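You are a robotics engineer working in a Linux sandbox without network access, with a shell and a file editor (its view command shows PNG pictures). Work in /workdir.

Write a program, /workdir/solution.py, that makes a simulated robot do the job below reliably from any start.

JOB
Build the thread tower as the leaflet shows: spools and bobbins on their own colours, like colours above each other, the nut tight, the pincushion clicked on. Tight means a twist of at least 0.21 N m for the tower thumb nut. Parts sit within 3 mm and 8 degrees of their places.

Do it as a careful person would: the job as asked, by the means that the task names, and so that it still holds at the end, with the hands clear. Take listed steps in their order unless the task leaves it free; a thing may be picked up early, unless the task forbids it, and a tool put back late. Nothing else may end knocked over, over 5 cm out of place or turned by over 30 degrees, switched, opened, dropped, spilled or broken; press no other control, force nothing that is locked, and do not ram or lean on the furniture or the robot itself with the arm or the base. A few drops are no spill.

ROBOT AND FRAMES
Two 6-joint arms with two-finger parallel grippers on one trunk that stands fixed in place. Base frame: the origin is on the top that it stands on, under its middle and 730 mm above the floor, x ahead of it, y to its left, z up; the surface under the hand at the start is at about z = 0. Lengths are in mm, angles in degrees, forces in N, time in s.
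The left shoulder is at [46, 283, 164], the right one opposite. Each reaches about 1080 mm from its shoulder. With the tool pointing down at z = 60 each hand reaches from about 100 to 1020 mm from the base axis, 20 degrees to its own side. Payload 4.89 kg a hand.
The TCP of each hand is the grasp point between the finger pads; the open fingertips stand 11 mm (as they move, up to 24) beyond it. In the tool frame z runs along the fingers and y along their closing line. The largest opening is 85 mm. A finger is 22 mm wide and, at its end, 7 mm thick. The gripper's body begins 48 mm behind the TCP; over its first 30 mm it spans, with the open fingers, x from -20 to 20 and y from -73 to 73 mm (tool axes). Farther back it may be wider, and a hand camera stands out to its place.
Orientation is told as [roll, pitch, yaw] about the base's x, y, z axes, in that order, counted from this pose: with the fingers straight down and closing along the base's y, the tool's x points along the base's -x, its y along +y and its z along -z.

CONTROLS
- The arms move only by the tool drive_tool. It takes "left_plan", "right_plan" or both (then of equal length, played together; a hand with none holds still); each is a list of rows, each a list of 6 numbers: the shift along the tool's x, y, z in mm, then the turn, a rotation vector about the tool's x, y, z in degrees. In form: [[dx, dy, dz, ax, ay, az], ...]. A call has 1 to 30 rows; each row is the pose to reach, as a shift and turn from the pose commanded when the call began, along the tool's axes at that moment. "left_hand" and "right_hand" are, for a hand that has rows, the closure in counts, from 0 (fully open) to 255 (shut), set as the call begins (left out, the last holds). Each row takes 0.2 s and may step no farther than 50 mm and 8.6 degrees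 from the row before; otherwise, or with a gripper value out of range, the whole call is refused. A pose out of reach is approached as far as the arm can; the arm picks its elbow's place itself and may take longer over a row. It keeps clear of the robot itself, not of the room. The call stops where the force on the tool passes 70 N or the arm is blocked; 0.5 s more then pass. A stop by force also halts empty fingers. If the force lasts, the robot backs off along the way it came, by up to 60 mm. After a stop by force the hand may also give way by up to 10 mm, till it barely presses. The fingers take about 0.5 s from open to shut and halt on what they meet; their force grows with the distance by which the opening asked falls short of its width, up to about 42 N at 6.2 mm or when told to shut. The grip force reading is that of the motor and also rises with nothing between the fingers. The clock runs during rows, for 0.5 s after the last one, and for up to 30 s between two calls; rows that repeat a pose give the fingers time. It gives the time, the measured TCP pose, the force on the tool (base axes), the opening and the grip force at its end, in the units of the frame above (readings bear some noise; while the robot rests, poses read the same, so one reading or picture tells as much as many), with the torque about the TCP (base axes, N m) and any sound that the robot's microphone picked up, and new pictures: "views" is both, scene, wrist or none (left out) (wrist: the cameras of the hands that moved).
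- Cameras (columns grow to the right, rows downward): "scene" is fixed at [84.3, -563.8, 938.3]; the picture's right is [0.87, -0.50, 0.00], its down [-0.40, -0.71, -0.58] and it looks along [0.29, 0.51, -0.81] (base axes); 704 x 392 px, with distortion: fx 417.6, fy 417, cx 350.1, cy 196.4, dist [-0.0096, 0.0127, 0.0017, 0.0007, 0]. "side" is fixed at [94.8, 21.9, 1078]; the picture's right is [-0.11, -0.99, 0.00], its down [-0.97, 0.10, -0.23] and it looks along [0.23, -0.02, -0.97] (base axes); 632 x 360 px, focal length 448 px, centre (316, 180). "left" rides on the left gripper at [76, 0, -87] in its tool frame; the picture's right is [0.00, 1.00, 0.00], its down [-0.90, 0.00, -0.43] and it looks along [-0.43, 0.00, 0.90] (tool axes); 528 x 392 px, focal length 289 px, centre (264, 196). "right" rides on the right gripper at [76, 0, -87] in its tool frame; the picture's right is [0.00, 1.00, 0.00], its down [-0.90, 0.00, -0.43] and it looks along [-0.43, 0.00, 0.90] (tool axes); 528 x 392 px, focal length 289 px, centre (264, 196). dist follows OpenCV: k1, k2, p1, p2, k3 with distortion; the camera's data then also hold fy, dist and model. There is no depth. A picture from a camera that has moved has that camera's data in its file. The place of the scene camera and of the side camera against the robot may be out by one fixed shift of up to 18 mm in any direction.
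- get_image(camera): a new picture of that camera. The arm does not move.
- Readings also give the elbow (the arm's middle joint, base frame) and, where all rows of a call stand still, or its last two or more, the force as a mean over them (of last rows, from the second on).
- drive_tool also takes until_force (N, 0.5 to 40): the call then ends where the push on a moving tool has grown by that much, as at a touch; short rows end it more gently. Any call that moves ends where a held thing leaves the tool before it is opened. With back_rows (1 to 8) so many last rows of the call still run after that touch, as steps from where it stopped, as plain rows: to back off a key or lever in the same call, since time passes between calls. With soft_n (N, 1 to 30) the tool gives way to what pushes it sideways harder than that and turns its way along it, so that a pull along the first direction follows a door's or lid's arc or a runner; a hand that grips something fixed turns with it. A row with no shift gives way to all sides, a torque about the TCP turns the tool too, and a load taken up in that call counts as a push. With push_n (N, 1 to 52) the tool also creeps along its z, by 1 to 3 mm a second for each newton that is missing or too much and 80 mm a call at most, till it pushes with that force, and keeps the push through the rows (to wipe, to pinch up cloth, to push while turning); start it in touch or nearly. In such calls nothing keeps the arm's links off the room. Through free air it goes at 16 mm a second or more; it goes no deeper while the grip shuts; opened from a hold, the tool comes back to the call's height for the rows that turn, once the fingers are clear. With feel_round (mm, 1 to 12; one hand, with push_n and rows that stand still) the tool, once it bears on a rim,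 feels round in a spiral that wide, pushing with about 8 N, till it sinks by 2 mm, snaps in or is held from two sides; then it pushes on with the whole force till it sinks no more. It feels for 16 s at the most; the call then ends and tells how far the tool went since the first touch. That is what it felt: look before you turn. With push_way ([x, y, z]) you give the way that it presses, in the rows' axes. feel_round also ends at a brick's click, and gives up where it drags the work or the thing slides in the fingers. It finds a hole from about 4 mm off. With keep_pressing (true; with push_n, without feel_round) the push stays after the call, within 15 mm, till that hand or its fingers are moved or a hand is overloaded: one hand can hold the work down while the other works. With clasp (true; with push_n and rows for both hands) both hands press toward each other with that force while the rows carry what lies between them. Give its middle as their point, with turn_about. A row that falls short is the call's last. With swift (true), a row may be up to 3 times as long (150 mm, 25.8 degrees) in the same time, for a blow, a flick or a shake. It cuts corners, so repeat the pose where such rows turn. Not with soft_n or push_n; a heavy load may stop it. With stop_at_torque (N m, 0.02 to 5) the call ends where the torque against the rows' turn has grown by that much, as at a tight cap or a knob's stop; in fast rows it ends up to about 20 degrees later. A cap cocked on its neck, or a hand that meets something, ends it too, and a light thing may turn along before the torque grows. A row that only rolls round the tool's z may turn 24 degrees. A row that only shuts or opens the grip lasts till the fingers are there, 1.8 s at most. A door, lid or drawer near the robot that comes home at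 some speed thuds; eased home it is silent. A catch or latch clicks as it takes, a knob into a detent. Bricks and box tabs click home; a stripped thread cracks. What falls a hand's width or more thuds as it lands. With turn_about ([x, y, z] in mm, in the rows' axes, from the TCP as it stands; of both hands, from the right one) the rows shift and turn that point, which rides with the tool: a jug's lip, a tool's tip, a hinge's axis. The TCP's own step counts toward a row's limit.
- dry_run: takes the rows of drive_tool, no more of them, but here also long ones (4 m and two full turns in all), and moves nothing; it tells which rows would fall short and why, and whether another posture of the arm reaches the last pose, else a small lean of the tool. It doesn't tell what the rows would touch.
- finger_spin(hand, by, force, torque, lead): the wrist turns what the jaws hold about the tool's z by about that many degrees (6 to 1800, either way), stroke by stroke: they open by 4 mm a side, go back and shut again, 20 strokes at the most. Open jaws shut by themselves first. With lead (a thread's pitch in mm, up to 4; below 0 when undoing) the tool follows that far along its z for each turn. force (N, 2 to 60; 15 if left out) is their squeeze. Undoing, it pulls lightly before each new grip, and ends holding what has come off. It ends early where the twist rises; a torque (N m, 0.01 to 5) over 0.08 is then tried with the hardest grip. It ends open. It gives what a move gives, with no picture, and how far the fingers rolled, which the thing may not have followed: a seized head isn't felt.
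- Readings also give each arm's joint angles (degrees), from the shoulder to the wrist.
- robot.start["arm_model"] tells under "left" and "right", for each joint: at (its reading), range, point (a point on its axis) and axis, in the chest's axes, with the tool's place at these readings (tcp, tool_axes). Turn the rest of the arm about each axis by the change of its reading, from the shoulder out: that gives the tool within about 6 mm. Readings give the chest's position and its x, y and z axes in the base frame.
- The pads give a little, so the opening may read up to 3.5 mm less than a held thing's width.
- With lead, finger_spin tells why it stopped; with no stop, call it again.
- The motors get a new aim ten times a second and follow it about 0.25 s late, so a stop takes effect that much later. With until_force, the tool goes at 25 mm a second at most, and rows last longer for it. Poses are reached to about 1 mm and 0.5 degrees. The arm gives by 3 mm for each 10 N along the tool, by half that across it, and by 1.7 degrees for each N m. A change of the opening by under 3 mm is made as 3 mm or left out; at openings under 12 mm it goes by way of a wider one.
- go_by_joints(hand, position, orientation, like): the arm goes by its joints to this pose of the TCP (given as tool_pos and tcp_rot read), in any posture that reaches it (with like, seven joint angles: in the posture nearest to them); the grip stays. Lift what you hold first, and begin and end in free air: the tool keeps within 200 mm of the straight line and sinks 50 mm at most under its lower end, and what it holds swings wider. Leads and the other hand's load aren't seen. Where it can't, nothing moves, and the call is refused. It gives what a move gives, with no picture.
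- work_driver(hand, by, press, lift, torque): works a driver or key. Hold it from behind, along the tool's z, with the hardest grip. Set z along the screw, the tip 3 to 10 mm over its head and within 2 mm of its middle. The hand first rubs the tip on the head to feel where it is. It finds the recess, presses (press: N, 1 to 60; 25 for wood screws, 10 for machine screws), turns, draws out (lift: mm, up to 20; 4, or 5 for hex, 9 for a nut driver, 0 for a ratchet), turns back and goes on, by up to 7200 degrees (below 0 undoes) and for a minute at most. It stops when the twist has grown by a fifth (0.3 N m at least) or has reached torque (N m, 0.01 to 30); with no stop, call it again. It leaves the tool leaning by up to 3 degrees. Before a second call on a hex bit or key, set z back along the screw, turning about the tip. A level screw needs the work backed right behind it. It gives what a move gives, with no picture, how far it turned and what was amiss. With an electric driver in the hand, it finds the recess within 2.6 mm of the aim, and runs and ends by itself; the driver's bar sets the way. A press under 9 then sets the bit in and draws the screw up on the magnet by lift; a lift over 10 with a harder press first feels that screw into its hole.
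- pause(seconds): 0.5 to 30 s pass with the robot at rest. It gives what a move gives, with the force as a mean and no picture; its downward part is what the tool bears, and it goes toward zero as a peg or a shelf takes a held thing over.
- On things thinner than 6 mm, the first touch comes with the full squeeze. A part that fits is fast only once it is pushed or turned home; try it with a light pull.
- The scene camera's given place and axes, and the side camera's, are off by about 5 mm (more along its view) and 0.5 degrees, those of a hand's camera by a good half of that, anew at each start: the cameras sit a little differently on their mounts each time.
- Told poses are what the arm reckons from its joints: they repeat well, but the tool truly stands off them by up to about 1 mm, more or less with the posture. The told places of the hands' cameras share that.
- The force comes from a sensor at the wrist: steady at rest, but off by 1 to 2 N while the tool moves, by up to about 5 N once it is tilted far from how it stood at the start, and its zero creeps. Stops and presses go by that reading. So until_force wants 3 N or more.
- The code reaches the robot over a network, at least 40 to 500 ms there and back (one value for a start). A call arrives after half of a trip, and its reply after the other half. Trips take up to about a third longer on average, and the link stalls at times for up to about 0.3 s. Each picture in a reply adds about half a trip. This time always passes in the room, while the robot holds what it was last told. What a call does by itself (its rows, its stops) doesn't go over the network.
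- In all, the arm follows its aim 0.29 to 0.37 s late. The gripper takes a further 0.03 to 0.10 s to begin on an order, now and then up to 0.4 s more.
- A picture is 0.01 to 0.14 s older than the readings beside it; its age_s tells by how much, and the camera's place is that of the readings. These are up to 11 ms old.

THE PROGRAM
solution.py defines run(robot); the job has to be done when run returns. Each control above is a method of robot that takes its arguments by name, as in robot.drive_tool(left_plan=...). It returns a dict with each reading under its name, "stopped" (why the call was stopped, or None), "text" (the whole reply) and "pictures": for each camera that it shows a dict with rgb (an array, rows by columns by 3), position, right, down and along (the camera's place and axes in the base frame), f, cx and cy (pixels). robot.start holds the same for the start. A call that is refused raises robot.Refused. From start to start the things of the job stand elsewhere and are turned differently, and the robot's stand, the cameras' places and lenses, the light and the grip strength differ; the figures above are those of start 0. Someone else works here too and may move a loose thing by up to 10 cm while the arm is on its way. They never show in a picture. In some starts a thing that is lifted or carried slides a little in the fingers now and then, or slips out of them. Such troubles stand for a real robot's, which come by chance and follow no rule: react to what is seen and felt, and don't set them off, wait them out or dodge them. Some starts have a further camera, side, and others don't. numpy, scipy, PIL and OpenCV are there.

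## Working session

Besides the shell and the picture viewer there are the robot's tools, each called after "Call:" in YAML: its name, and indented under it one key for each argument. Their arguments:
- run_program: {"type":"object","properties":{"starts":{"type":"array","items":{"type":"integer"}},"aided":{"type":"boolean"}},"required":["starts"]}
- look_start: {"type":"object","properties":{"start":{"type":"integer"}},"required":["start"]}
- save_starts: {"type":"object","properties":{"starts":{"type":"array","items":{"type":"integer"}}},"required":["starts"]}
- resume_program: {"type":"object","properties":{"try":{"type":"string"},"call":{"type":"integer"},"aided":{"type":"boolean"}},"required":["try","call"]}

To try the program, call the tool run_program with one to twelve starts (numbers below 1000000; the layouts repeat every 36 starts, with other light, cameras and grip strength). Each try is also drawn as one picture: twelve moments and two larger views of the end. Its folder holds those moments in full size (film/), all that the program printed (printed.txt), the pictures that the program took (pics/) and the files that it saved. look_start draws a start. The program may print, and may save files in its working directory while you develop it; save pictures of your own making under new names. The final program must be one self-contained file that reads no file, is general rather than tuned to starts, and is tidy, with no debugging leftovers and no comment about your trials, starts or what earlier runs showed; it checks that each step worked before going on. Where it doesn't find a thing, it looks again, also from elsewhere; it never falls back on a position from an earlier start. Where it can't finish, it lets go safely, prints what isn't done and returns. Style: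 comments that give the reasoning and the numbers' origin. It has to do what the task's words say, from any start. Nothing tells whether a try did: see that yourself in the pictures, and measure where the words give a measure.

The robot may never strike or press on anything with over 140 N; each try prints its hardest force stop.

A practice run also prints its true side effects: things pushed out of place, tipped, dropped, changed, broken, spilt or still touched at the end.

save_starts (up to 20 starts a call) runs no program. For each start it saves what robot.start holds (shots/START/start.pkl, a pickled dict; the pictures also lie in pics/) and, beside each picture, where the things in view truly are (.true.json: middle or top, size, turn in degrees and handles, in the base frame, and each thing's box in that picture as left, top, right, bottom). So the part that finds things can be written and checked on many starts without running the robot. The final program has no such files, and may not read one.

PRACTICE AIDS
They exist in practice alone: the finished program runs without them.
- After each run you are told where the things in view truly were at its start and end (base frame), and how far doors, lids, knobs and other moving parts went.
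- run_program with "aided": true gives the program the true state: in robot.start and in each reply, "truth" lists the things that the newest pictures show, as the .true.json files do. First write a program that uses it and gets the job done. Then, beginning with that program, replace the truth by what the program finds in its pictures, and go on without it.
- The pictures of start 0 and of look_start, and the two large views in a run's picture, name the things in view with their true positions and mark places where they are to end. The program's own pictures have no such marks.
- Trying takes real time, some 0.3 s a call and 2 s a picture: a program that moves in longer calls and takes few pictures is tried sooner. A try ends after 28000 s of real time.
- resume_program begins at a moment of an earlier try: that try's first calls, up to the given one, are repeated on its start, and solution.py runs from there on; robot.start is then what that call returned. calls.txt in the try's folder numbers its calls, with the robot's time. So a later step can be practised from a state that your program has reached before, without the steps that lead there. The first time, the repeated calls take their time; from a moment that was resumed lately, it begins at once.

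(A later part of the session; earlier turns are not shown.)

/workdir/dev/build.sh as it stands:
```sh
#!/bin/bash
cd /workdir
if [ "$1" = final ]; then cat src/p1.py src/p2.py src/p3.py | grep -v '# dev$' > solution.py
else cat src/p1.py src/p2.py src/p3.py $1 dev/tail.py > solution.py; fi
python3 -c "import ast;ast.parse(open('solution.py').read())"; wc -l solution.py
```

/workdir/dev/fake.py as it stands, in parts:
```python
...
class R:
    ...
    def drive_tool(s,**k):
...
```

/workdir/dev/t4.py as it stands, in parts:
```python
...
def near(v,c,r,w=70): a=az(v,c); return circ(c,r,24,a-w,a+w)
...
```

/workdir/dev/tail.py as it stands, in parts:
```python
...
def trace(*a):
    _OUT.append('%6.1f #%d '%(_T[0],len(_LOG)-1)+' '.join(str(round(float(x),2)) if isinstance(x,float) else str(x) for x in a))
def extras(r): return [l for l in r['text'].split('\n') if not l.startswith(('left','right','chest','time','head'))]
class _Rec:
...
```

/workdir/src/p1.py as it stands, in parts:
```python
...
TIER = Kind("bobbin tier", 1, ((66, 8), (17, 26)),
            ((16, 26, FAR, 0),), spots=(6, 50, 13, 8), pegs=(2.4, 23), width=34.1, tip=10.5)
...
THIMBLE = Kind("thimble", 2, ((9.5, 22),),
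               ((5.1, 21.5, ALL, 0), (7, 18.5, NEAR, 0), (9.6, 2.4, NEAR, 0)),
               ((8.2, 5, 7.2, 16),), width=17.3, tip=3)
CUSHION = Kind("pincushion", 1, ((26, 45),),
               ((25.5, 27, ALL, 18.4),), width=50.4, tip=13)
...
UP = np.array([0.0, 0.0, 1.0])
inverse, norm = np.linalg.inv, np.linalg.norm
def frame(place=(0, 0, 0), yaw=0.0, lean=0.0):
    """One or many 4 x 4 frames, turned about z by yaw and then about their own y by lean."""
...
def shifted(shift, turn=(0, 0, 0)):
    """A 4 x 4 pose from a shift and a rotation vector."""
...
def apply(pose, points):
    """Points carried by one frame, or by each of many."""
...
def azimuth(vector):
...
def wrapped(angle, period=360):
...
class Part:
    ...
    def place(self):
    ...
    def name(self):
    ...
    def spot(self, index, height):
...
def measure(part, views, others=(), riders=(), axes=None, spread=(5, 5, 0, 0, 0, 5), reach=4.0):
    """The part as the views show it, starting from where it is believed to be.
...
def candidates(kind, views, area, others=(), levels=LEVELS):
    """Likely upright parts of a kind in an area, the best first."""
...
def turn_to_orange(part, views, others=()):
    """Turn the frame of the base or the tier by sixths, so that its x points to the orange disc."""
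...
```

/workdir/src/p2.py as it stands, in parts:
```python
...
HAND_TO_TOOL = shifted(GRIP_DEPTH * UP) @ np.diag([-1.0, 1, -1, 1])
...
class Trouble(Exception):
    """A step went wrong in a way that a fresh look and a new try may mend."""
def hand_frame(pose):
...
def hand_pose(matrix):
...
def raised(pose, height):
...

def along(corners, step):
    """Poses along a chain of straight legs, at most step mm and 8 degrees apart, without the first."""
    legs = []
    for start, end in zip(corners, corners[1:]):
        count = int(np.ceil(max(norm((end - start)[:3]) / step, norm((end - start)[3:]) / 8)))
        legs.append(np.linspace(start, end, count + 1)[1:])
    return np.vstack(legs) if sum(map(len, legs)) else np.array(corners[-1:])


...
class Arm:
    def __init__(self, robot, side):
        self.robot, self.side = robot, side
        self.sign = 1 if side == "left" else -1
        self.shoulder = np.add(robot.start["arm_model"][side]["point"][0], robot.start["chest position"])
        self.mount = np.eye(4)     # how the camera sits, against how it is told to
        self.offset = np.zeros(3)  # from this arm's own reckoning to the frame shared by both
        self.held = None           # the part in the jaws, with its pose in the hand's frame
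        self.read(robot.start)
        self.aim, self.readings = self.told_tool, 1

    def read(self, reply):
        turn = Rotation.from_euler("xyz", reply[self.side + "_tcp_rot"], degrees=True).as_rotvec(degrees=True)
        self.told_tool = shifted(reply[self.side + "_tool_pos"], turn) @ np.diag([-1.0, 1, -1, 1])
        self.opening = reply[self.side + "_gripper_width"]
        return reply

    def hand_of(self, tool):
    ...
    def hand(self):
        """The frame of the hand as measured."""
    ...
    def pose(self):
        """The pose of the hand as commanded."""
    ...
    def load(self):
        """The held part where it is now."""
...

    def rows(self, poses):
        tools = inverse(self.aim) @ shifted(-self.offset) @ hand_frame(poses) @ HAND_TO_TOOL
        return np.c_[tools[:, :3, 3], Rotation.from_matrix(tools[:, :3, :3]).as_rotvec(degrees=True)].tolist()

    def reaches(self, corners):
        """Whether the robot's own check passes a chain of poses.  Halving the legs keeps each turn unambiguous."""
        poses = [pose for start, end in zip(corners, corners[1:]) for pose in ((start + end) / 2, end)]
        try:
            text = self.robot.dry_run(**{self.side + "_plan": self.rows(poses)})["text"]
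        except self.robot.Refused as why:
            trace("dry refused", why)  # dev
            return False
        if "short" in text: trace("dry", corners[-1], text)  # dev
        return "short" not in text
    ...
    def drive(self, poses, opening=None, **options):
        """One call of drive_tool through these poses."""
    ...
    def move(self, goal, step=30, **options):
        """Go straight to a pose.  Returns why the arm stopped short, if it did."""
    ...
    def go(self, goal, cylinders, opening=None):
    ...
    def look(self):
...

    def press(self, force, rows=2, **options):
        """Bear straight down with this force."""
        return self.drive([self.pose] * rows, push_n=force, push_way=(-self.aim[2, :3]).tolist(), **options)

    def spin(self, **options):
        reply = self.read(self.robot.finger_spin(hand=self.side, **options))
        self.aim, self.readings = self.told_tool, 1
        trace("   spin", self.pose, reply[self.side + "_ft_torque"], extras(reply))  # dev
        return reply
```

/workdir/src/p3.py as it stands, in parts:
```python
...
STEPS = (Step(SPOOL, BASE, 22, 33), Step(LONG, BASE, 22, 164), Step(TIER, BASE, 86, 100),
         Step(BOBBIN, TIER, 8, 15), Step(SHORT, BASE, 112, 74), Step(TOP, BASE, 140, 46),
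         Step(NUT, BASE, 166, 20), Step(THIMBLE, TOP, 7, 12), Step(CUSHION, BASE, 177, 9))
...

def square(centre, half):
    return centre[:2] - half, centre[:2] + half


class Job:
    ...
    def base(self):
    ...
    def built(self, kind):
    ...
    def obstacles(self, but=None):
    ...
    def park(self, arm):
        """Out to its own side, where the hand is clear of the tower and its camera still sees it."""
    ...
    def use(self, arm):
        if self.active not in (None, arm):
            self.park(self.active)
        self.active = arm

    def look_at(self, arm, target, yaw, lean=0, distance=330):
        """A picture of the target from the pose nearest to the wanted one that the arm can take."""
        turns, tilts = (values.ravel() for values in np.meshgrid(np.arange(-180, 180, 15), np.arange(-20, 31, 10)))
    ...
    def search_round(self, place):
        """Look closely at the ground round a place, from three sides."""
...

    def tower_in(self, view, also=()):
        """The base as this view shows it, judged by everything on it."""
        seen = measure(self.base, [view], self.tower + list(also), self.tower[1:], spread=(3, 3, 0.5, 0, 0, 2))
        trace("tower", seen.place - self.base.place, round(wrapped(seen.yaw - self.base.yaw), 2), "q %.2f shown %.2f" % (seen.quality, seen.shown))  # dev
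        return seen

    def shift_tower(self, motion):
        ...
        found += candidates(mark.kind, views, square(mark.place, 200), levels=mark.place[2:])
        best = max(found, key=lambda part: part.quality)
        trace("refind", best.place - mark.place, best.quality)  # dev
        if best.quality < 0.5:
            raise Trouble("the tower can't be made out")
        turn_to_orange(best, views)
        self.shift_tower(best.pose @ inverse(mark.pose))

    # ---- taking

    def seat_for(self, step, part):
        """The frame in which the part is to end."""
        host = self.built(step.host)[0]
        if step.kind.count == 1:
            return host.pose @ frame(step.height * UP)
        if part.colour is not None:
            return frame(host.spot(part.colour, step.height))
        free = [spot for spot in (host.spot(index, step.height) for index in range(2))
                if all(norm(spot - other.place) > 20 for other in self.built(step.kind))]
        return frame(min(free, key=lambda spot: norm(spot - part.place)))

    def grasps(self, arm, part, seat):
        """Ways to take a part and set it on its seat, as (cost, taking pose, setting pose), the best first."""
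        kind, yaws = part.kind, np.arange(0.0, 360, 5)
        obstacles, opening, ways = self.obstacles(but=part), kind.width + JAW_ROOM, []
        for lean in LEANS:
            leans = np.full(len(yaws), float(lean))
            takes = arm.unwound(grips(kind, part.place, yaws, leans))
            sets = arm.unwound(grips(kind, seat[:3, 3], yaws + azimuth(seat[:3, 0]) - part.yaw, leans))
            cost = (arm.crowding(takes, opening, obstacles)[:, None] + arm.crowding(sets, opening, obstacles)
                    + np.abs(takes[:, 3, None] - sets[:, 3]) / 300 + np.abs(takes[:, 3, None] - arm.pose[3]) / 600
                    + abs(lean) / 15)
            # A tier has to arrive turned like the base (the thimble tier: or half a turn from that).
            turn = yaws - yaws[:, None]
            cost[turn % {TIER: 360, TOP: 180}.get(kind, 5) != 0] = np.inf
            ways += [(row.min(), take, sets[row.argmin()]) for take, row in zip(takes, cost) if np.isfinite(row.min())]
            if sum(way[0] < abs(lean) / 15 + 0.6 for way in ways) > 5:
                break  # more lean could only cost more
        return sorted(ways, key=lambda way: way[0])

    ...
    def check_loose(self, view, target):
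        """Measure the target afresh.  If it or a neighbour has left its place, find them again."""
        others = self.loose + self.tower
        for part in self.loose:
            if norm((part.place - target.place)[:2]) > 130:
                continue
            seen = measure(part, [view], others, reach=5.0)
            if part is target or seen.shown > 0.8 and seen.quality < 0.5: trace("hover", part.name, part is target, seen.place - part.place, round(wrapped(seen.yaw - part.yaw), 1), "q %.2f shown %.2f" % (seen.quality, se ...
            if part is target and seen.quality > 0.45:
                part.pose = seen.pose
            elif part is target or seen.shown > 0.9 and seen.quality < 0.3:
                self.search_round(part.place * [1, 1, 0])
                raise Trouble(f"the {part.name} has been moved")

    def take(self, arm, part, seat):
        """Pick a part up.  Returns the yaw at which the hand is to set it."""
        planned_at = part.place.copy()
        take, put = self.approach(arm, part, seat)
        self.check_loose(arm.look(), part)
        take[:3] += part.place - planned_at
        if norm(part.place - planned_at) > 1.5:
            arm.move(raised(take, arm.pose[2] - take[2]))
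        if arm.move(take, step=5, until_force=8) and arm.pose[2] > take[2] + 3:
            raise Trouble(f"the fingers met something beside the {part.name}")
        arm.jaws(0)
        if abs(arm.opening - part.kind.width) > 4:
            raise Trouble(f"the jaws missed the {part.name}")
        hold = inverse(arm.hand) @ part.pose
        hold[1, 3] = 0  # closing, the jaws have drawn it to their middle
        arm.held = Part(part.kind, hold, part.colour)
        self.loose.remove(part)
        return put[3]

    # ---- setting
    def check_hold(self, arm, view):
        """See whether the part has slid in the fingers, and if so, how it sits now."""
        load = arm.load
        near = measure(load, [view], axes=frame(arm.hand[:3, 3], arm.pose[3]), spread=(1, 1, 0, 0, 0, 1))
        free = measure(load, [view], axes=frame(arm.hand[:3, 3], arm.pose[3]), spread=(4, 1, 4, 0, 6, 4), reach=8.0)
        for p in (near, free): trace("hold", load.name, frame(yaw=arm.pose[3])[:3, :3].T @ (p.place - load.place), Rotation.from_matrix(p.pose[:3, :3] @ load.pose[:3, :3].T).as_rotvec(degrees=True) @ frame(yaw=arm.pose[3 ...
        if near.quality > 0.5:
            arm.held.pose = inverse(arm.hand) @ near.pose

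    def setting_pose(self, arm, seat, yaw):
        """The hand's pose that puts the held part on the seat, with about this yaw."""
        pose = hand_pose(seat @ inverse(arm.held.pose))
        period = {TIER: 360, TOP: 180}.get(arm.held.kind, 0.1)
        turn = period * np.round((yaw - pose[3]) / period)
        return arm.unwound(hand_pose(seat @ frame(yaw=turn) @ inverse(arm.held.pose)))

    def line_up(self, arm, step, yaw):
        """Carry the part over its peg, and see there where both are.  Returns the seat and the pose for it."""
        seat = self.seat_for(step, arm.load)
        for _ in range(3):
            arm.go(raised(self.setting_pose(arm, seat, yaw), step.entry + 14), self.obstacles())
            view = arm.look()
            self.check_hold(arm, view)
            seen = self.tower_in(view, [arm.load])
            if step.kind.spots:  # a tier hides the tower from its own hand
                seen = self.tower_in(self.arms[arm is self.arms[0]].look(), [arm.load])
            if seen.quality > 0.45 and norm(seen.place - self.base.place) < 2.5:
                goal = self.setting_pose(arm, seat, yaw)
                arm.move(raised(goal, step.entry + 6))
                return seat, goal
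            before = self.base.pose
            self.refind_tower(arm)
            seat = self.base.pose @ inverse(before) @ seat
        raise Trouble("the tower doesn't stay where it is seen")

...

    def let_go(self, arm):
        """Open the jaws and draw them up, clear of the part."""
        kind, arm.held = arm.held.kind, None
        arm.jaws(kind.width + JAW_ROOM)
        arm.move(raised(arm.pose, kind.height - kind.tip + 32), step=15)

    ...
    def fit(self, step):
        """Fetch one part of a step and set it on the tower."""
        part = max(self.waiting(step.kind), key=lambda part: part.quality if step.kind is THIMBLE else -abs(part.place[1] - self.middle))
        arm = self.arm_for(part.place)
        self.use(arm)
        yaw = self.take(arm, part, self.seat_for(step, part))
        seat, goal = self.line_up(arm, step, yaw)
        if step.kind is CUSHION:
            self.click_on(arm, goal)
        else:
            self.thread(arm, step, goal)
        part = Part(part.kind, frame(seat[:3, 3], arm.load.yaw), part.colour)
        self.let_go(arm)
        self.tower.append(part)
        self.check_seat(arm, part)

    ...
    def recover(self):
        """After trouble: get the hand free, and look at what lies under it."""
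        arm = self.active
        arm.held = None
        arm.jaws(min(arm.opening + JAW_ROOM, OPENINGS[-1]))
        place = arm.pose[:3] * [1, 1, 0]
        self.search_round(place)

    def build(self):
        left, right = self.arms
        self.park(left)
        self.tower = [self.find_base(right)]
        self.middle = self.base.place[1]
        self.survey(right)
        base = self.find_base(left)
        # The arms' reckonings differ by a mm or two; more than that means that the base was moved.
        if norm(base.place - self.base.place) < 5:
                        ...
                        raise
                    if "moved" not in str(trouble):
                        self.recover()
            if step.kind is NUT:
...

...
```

View /workdir/tmp/a.png

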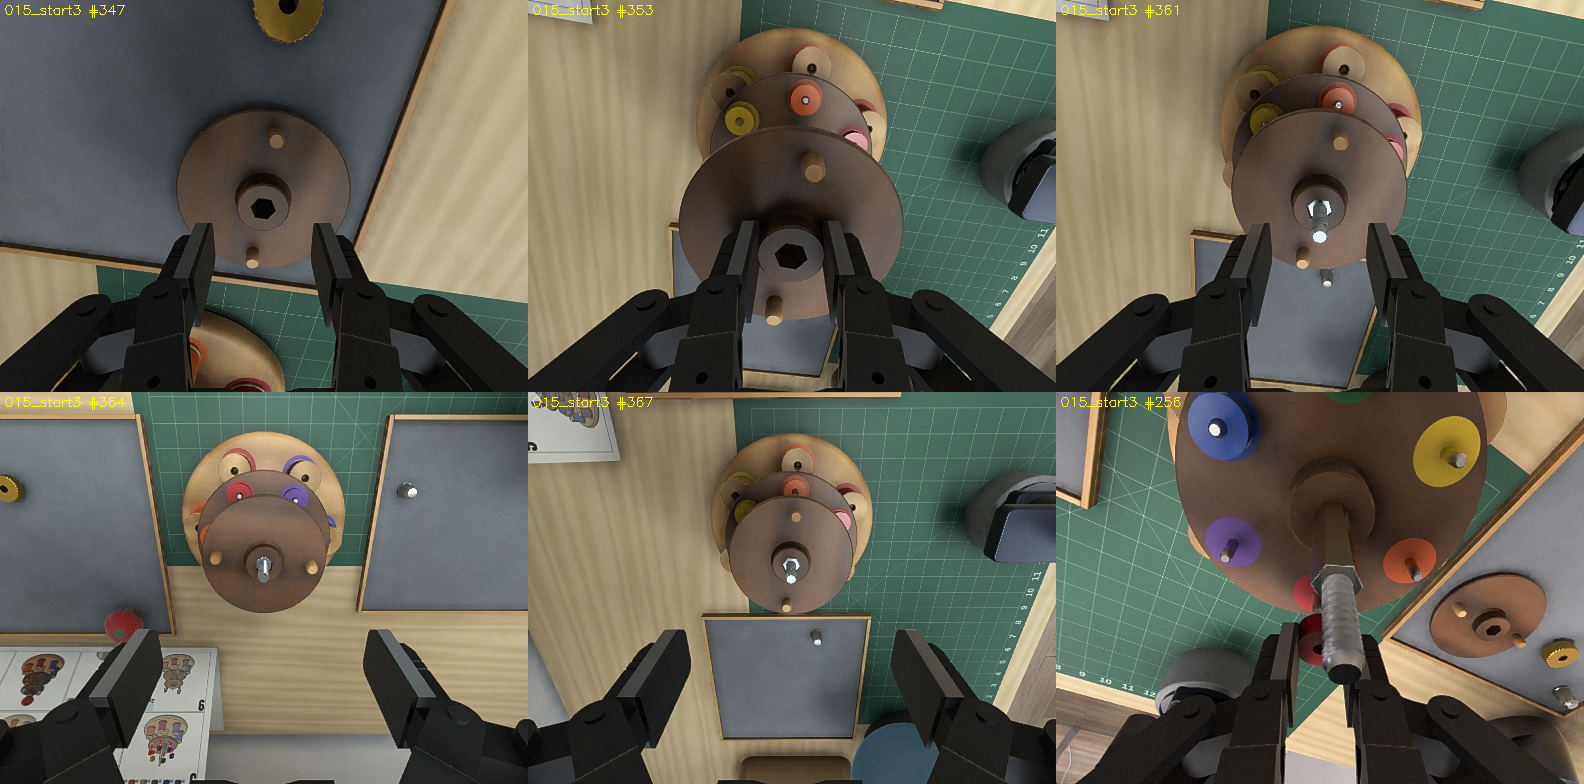

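```bash
cd /workdir && python3 - <<'EOF'
import re
def sub(path,old,new):
    s=open(path).read(); assert s.count(old)==1,(path,old,s.count(old)); open(path,'w').write(s.replace(old,new))
def between(path,a,b,new):
    s=open(path).read(); i=s.index(a); j=s.index(b,i); open(path,'w').write(s[:i]+new+s[j:])
open('dev/ed.py','w').write('''
def sub(path,old,new):
    path='/workdir/src/'+path+'.py'; s=open(path).read(); assert s.count(old)==1,(path,old,s.count(old)); open(path,'w').write(s.replace(old,new))
def between(path,a,b,new):
    path='/workdir/src/'+path+'.py'; s=open(path).read(); assert s.count(a)==1,(a,s.count(a)); i=s.index(a); j=s.index(b,i+1) if b else len(s); open(path,'w').write(s[:i]+new+s[j:])
''')
p2='src/p2.py'; p3='src/p3.py'
between(p2,'    def rows(self, poses):','        try:','''    def rows(self, poses):
        """The poses as rows of drive_tool.  A turn that passes 180 degrees counts on, instead of flipping."""
        tools = inverse(self.aim) @ shifted(-self.offset) @ hand_frame(poses) @ HAND_TO_TOOL
        rows = np.c_[tools[:, :3, 3], Rotation.from_matrix(tools[:, :3, :3]).as_rotvec(degrees=True)]
        for before, turn in zip(rows[:, 3:], rows[1:, 3:]):
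            if norm(turn - before) > 180:
                turn *= 1 - 360 / norm(turn)
        return rows.tolist()

    def reaches(self, corners):
        """Whether the robot's own check passes a chain of poses."""
        poses = along(corners, 400, 40)
''')
sub(p2,'''def along(corners, step):
    """Poses along a chain of straight legs, at most step mm and 8 degrees apart, without the first."""''','''def along(corners, step, turn=8):
    """Poses along a chain of straight legs, at most step mm and turn degrees apart, without the first."""''')
sub(p2,'norm((end - start)[3:]) / 8)))','norm((end - start)[3:]) / turn)))')
sub(p2,'''        self.read(robot.start)
''','''        self.heard = ""            # the sounds since this was last cleared
        self.read(robot.start)
''')
sub(p2,'''        self.opening = reply[self.side + "_gripper_width"]
''','''        self.opening = reply[self.side + "_gripper_width"]
        self.heard += str(reply.get("heard", ""))
''')
between(p2,'    def press(self','    def spin','''    def press(self, force, **options):
        """Bear straight down with this force."""
        reply = self.drive([self.pose] * 4, push_n=force, push_way=(-self.aim[2, :3]).tolist(), **options)
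        if not reply["stopped"]:  # the commanded pose stays deeper than the tool: the arm gives 0.3 mm a newton
            self.aim = shifted(-0.3 * reply[self.side + "_contact_force"][2] * UP) @ self.aim

''')
between(p3,'    def tower_in(self','    # ---- taking','''    def storey(self, host):
        """The base or a tier, and the parts on its pegs."""
        kinds = [step.kind for step in STEPS if step.host is host.kind and step.kind.count > 1]
        return [host] + [part for part in self.tower if part.kind in kinds]

    def adjust(self, group, views, hiding, spread):
        """Move a group of the tower's parts to where the views show them.  Returns whether they do."""
        seen = measure(group[0], views, self.tower + hiding, group[1:], spread=spread)
        trace("tower" if group is self.tower else "  storey " + seen.name, seen.place - group[0].place, round(wrapped(seen.yaw - group[0].yaw), 2), "q %.2f shown %.2f" % (seen.quality, seen.shown), truth(seen))  # dev
        if seen.quality < 0.5 or seen.shown < 0.1:
            return False
        seen.pose[2, 3] = group[0].place[2]
        carry(group, seen.pose)
        return True

    def sight_tower(self, views, hiding=()):
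        """Bring the whole tower, and then each storey within its play on the rod, to where the views show it."""
        if not self.adjust(self.tower, views, list(hiding), (3, 3, 0.3, 0, 0, 2)):
            return False
        for host in self.tower:
            if host.kind.spots:
                self.adjust(self.storey(host), views, list(hiding), (0, 0, 0, 0, 0, 2))
        return True

    def refind_tower(self, arm):
        """The tower doesn't show where it was: find its uppermost ring of discs again."""
        mark = (self.built(TIER) or self.tower)[0]
        views = [self.look_at(arm, self.base.place + 70 * UP, yaw * arm.sign, -10) for yaw in (-110, -20)]
        hiding = [arm.load] if arm.held else []
        if self.sight_tower(views, hiding):
            return
        found = candidates(mark.kind, views, square(mark.place, 200), levels=mark.place[2:])
        if not found or found[0].quality < 0.5:
            raise Trouble("the tower can't be made out")
        turn_to_orange(found[0], views)
        carry(self.tower, found[0].pose @ inverse(mark.pose) @ self.base.pose)
        self.sight_tower(views, hiding)

''')
sub(p3,'''def square(centre, half):''','''def carry(group, pose):
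    """Move some parts together, so that the first one comes to this pose."""
    motion = pose @ inverse(group[0].pose)
    for part in group:
        part.pose = motion @ part.pose


def square(centre, half):''')
sub(p3,'''            # A tier has to''','''            if kind.count > 1:  # the rod should not stand between the camera and the part
                cost += 5 * (np.abs(wrapped(sets[:, 3] - azimuth(seat[:3, 3] - self.base.place))) < 30)
            # A tier has to''')
sub(p3,'''                self.search_round(part.place * [1, 1, 0])
''','')
between(p3,'        for p in (near, free): trace','    def setting_pose','''        for p in (near, free): trace("hold", load.name, frame(yaw=arm.pose[3])[:3, :3].T @ (p.place - load.place), Rotation.from_matrix(p.pose[:3, :3] @ load.pose[:3, :3].T).as_rotvec(degrees=True) @ frame(yaw=arm.pose[3])[:3, :3], "q %.2f shown %.2f" % (p.quality, p.shown), truth(load, arm.pose[3]))  # dev
        best = free if free.quality > near.quality + 0.15 else near
        if best.quality > 0.5:
            arm.held.pose = inverse(arm.hand) @ best.pose

''')
between(p3,'    def line_up(self','    def let_go','''    def line_up(self, arm, step, index, yaw):
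        """Carry the part over its peg, and see both in one picture.  Returns the pose that seats it."""
        for _ in range(3):
            arm.go(raised(self.setting_pose(arm, self.seat(step, index), yaw), step.entry + 14), self.obstacles())
            views = [arm.look()]
            self.check_hold(arm, views[0])
            if step.kind is TIER:  # it hides the tower from its own hand
                views.append(self.arms[arm is self.arms[0]].look())
            if self.sight_tower(views, [arm.load]):
                goal = self.setting_pose(arm, self.seat(step, index), yaw)
                arm.move(raised(goal, step.entry + 6))
                return goal
            self.refind_tower(arm)
        raise Trouble("the tower doesn't stay where it is seen")

    def thread(self, arm, goal):
        """Lower the part over its peg until it bears on its seat.

        Where it rubs, a light push takes it on.  Only where that fails does it stand on a rim and
        have to feel for the hole: feeling round on the peg would drag the tower about.
        """
        arm.move(raised(goal, -3), step=4, until_force=4)
        trace("thread", arm.hand[2, 3] - goal[2])  # dev
        for _ in range(5):
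            before = arm.hand[2, 3] - goal[2]
            if before > 2:
                arm.press(8)
                trace("pushed", hand_pose(arm.hand) - goal)  # dev
            above = arm.hand[2, 3] - goal[2]
            if above < 5:
                return
            if above > before - 3:
                arm.press(8, feel_round=4)
                trace("felt", hand_pose(arm.hand) - goal)  # dev
        raise Trouble(f"the {arm.held.name} doesn't go on")

    def click_on(self, arm):
        """Press the pincushion down the stud, a little harder each time, until it is heard to snap home."""
        for force in (14, 20, 28, 36, 44, 52):
            if "snap" not in arm.heard:
                arm.press(force)
        arm.move(hand_pose(arm.hand))  # ease off
        if "snap" not in arm.heard:
            raise Trouble("the pincushion hasn't clicked on")

''')
between(p3,'    def seat_for(self','    def grasps','''    def seat(self, step, index):
        """The frame in which a part is to end: on the rod, or on the host's peg of this index."""
        host = self.built(step.host)[0]
        return host.pose @ frame(step.height * UP) if index is None else frame(host.spot(index, step.height))

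    def peg_for(self, step, part):
        """The peg of the part's colour; for a thimble, the nearest free one."""
        if step.kind is not THIMBLE:
            return part.colour
        places = [self.seat(step, index)[:3, 3] for index in range(2)]
        return min((index for index in range(2) if all(norm(places[index] - other.place) > 20 for other in self.built(THIMBLE))),
                   key=lambda index: norm(places[index] - part.place))

''')
between(p3,'        yaw = self.take(arm, part, self.seat_for','        self.let_go(arm)','''        index = self.peg_for(step, part)
        yaw = self.take(arm, part, self.seat(step, index))
        goal = self.line_up(arm, step, index, yaw)
        arm.heard = ""
        self.thread(arm, goal)
        if step.kind is CUSHION:
            self.click_on(arm)
        part = Part(part.kind, frame(self.seat(step, index)[:3, 3], arm.load.yaw), part.colour)
''')
sub(p3,'''"q %.2f shown %.2f" % (seen.quality, seen.shown))  # dev
        if part.kind.spots:
            part.pose''','''"q %.2f shown %.2f" % (seen.quality, seen.shown), truth(part), "rel", round(wrapped(seen.yaw - self.base.yaw, 180), 1) if part.kind.spots else "")  # dev
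        if part.kind.spots:
            part.pose''')
sub(p3,'''        self.loose.remove(part)
''','''        self.loose.remove(part)
        self.taken = part
''')
between(p3,'        arm = self.active\n        arm.held = None','    def build','''        arm = self.active
        if arm.held and arm.opening > arm.held.kind.width - 8:
            goal = self.setting_pose(arm, self.taken.pose, arm.pose[3])
            arm.go(raised(goal, 10), self.obstacles())
            arm.move(raised(goal, -5), step=3, until_force=4)
            self.let_go(arm)
            self.loose.append(self.taken)
        arm.held = None
        self.search_round(arm.pose[:3] * [1, 1, 0])

''')
sub(p3,'''                    if "moved" not in str(trouble):
                        self.recover()''','''                    self.recover()''')
sub(p3,'''        self.park(self.active)


def run''','''        self.park(self.active)
        for arm in self.arms: arm.look()  # dev


def run''')
sub('dev/tail.py','''def extras(r)''','''def truth(part,yaw=0.0):
    for n,k,o in _LOG[::-1]:
        if isinstance(o,dict) and o.get('pictures'):
            c=apply(part.pose,part.kind.height/2*UP)
            t=[x for x in o.get('truth') or [] if part.kind.name.split()[-1] == x['name'].split()[-1] and (part.kind.name in x['name'])]
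            if not t: return ''
            x=min(t,key=lambda x:norm(x['centre']-c))
            return 'TRUE %s tilt %s'%((frame(yaw=yaw)[:3,:3].T@(x['centre']-c)).round(1),x['tilt'])+(' dyaw %.1f'%wrapped(x['yaw']-part.yaw) if part.kind.spots else '')
    return ''
def extras(r)''')
sub('dev/tail.py',"return [l for l in r['text']","return [l[:95] for l in r['text']")
EOF
dev/build.sh
```

```text
1280 solution.py
```

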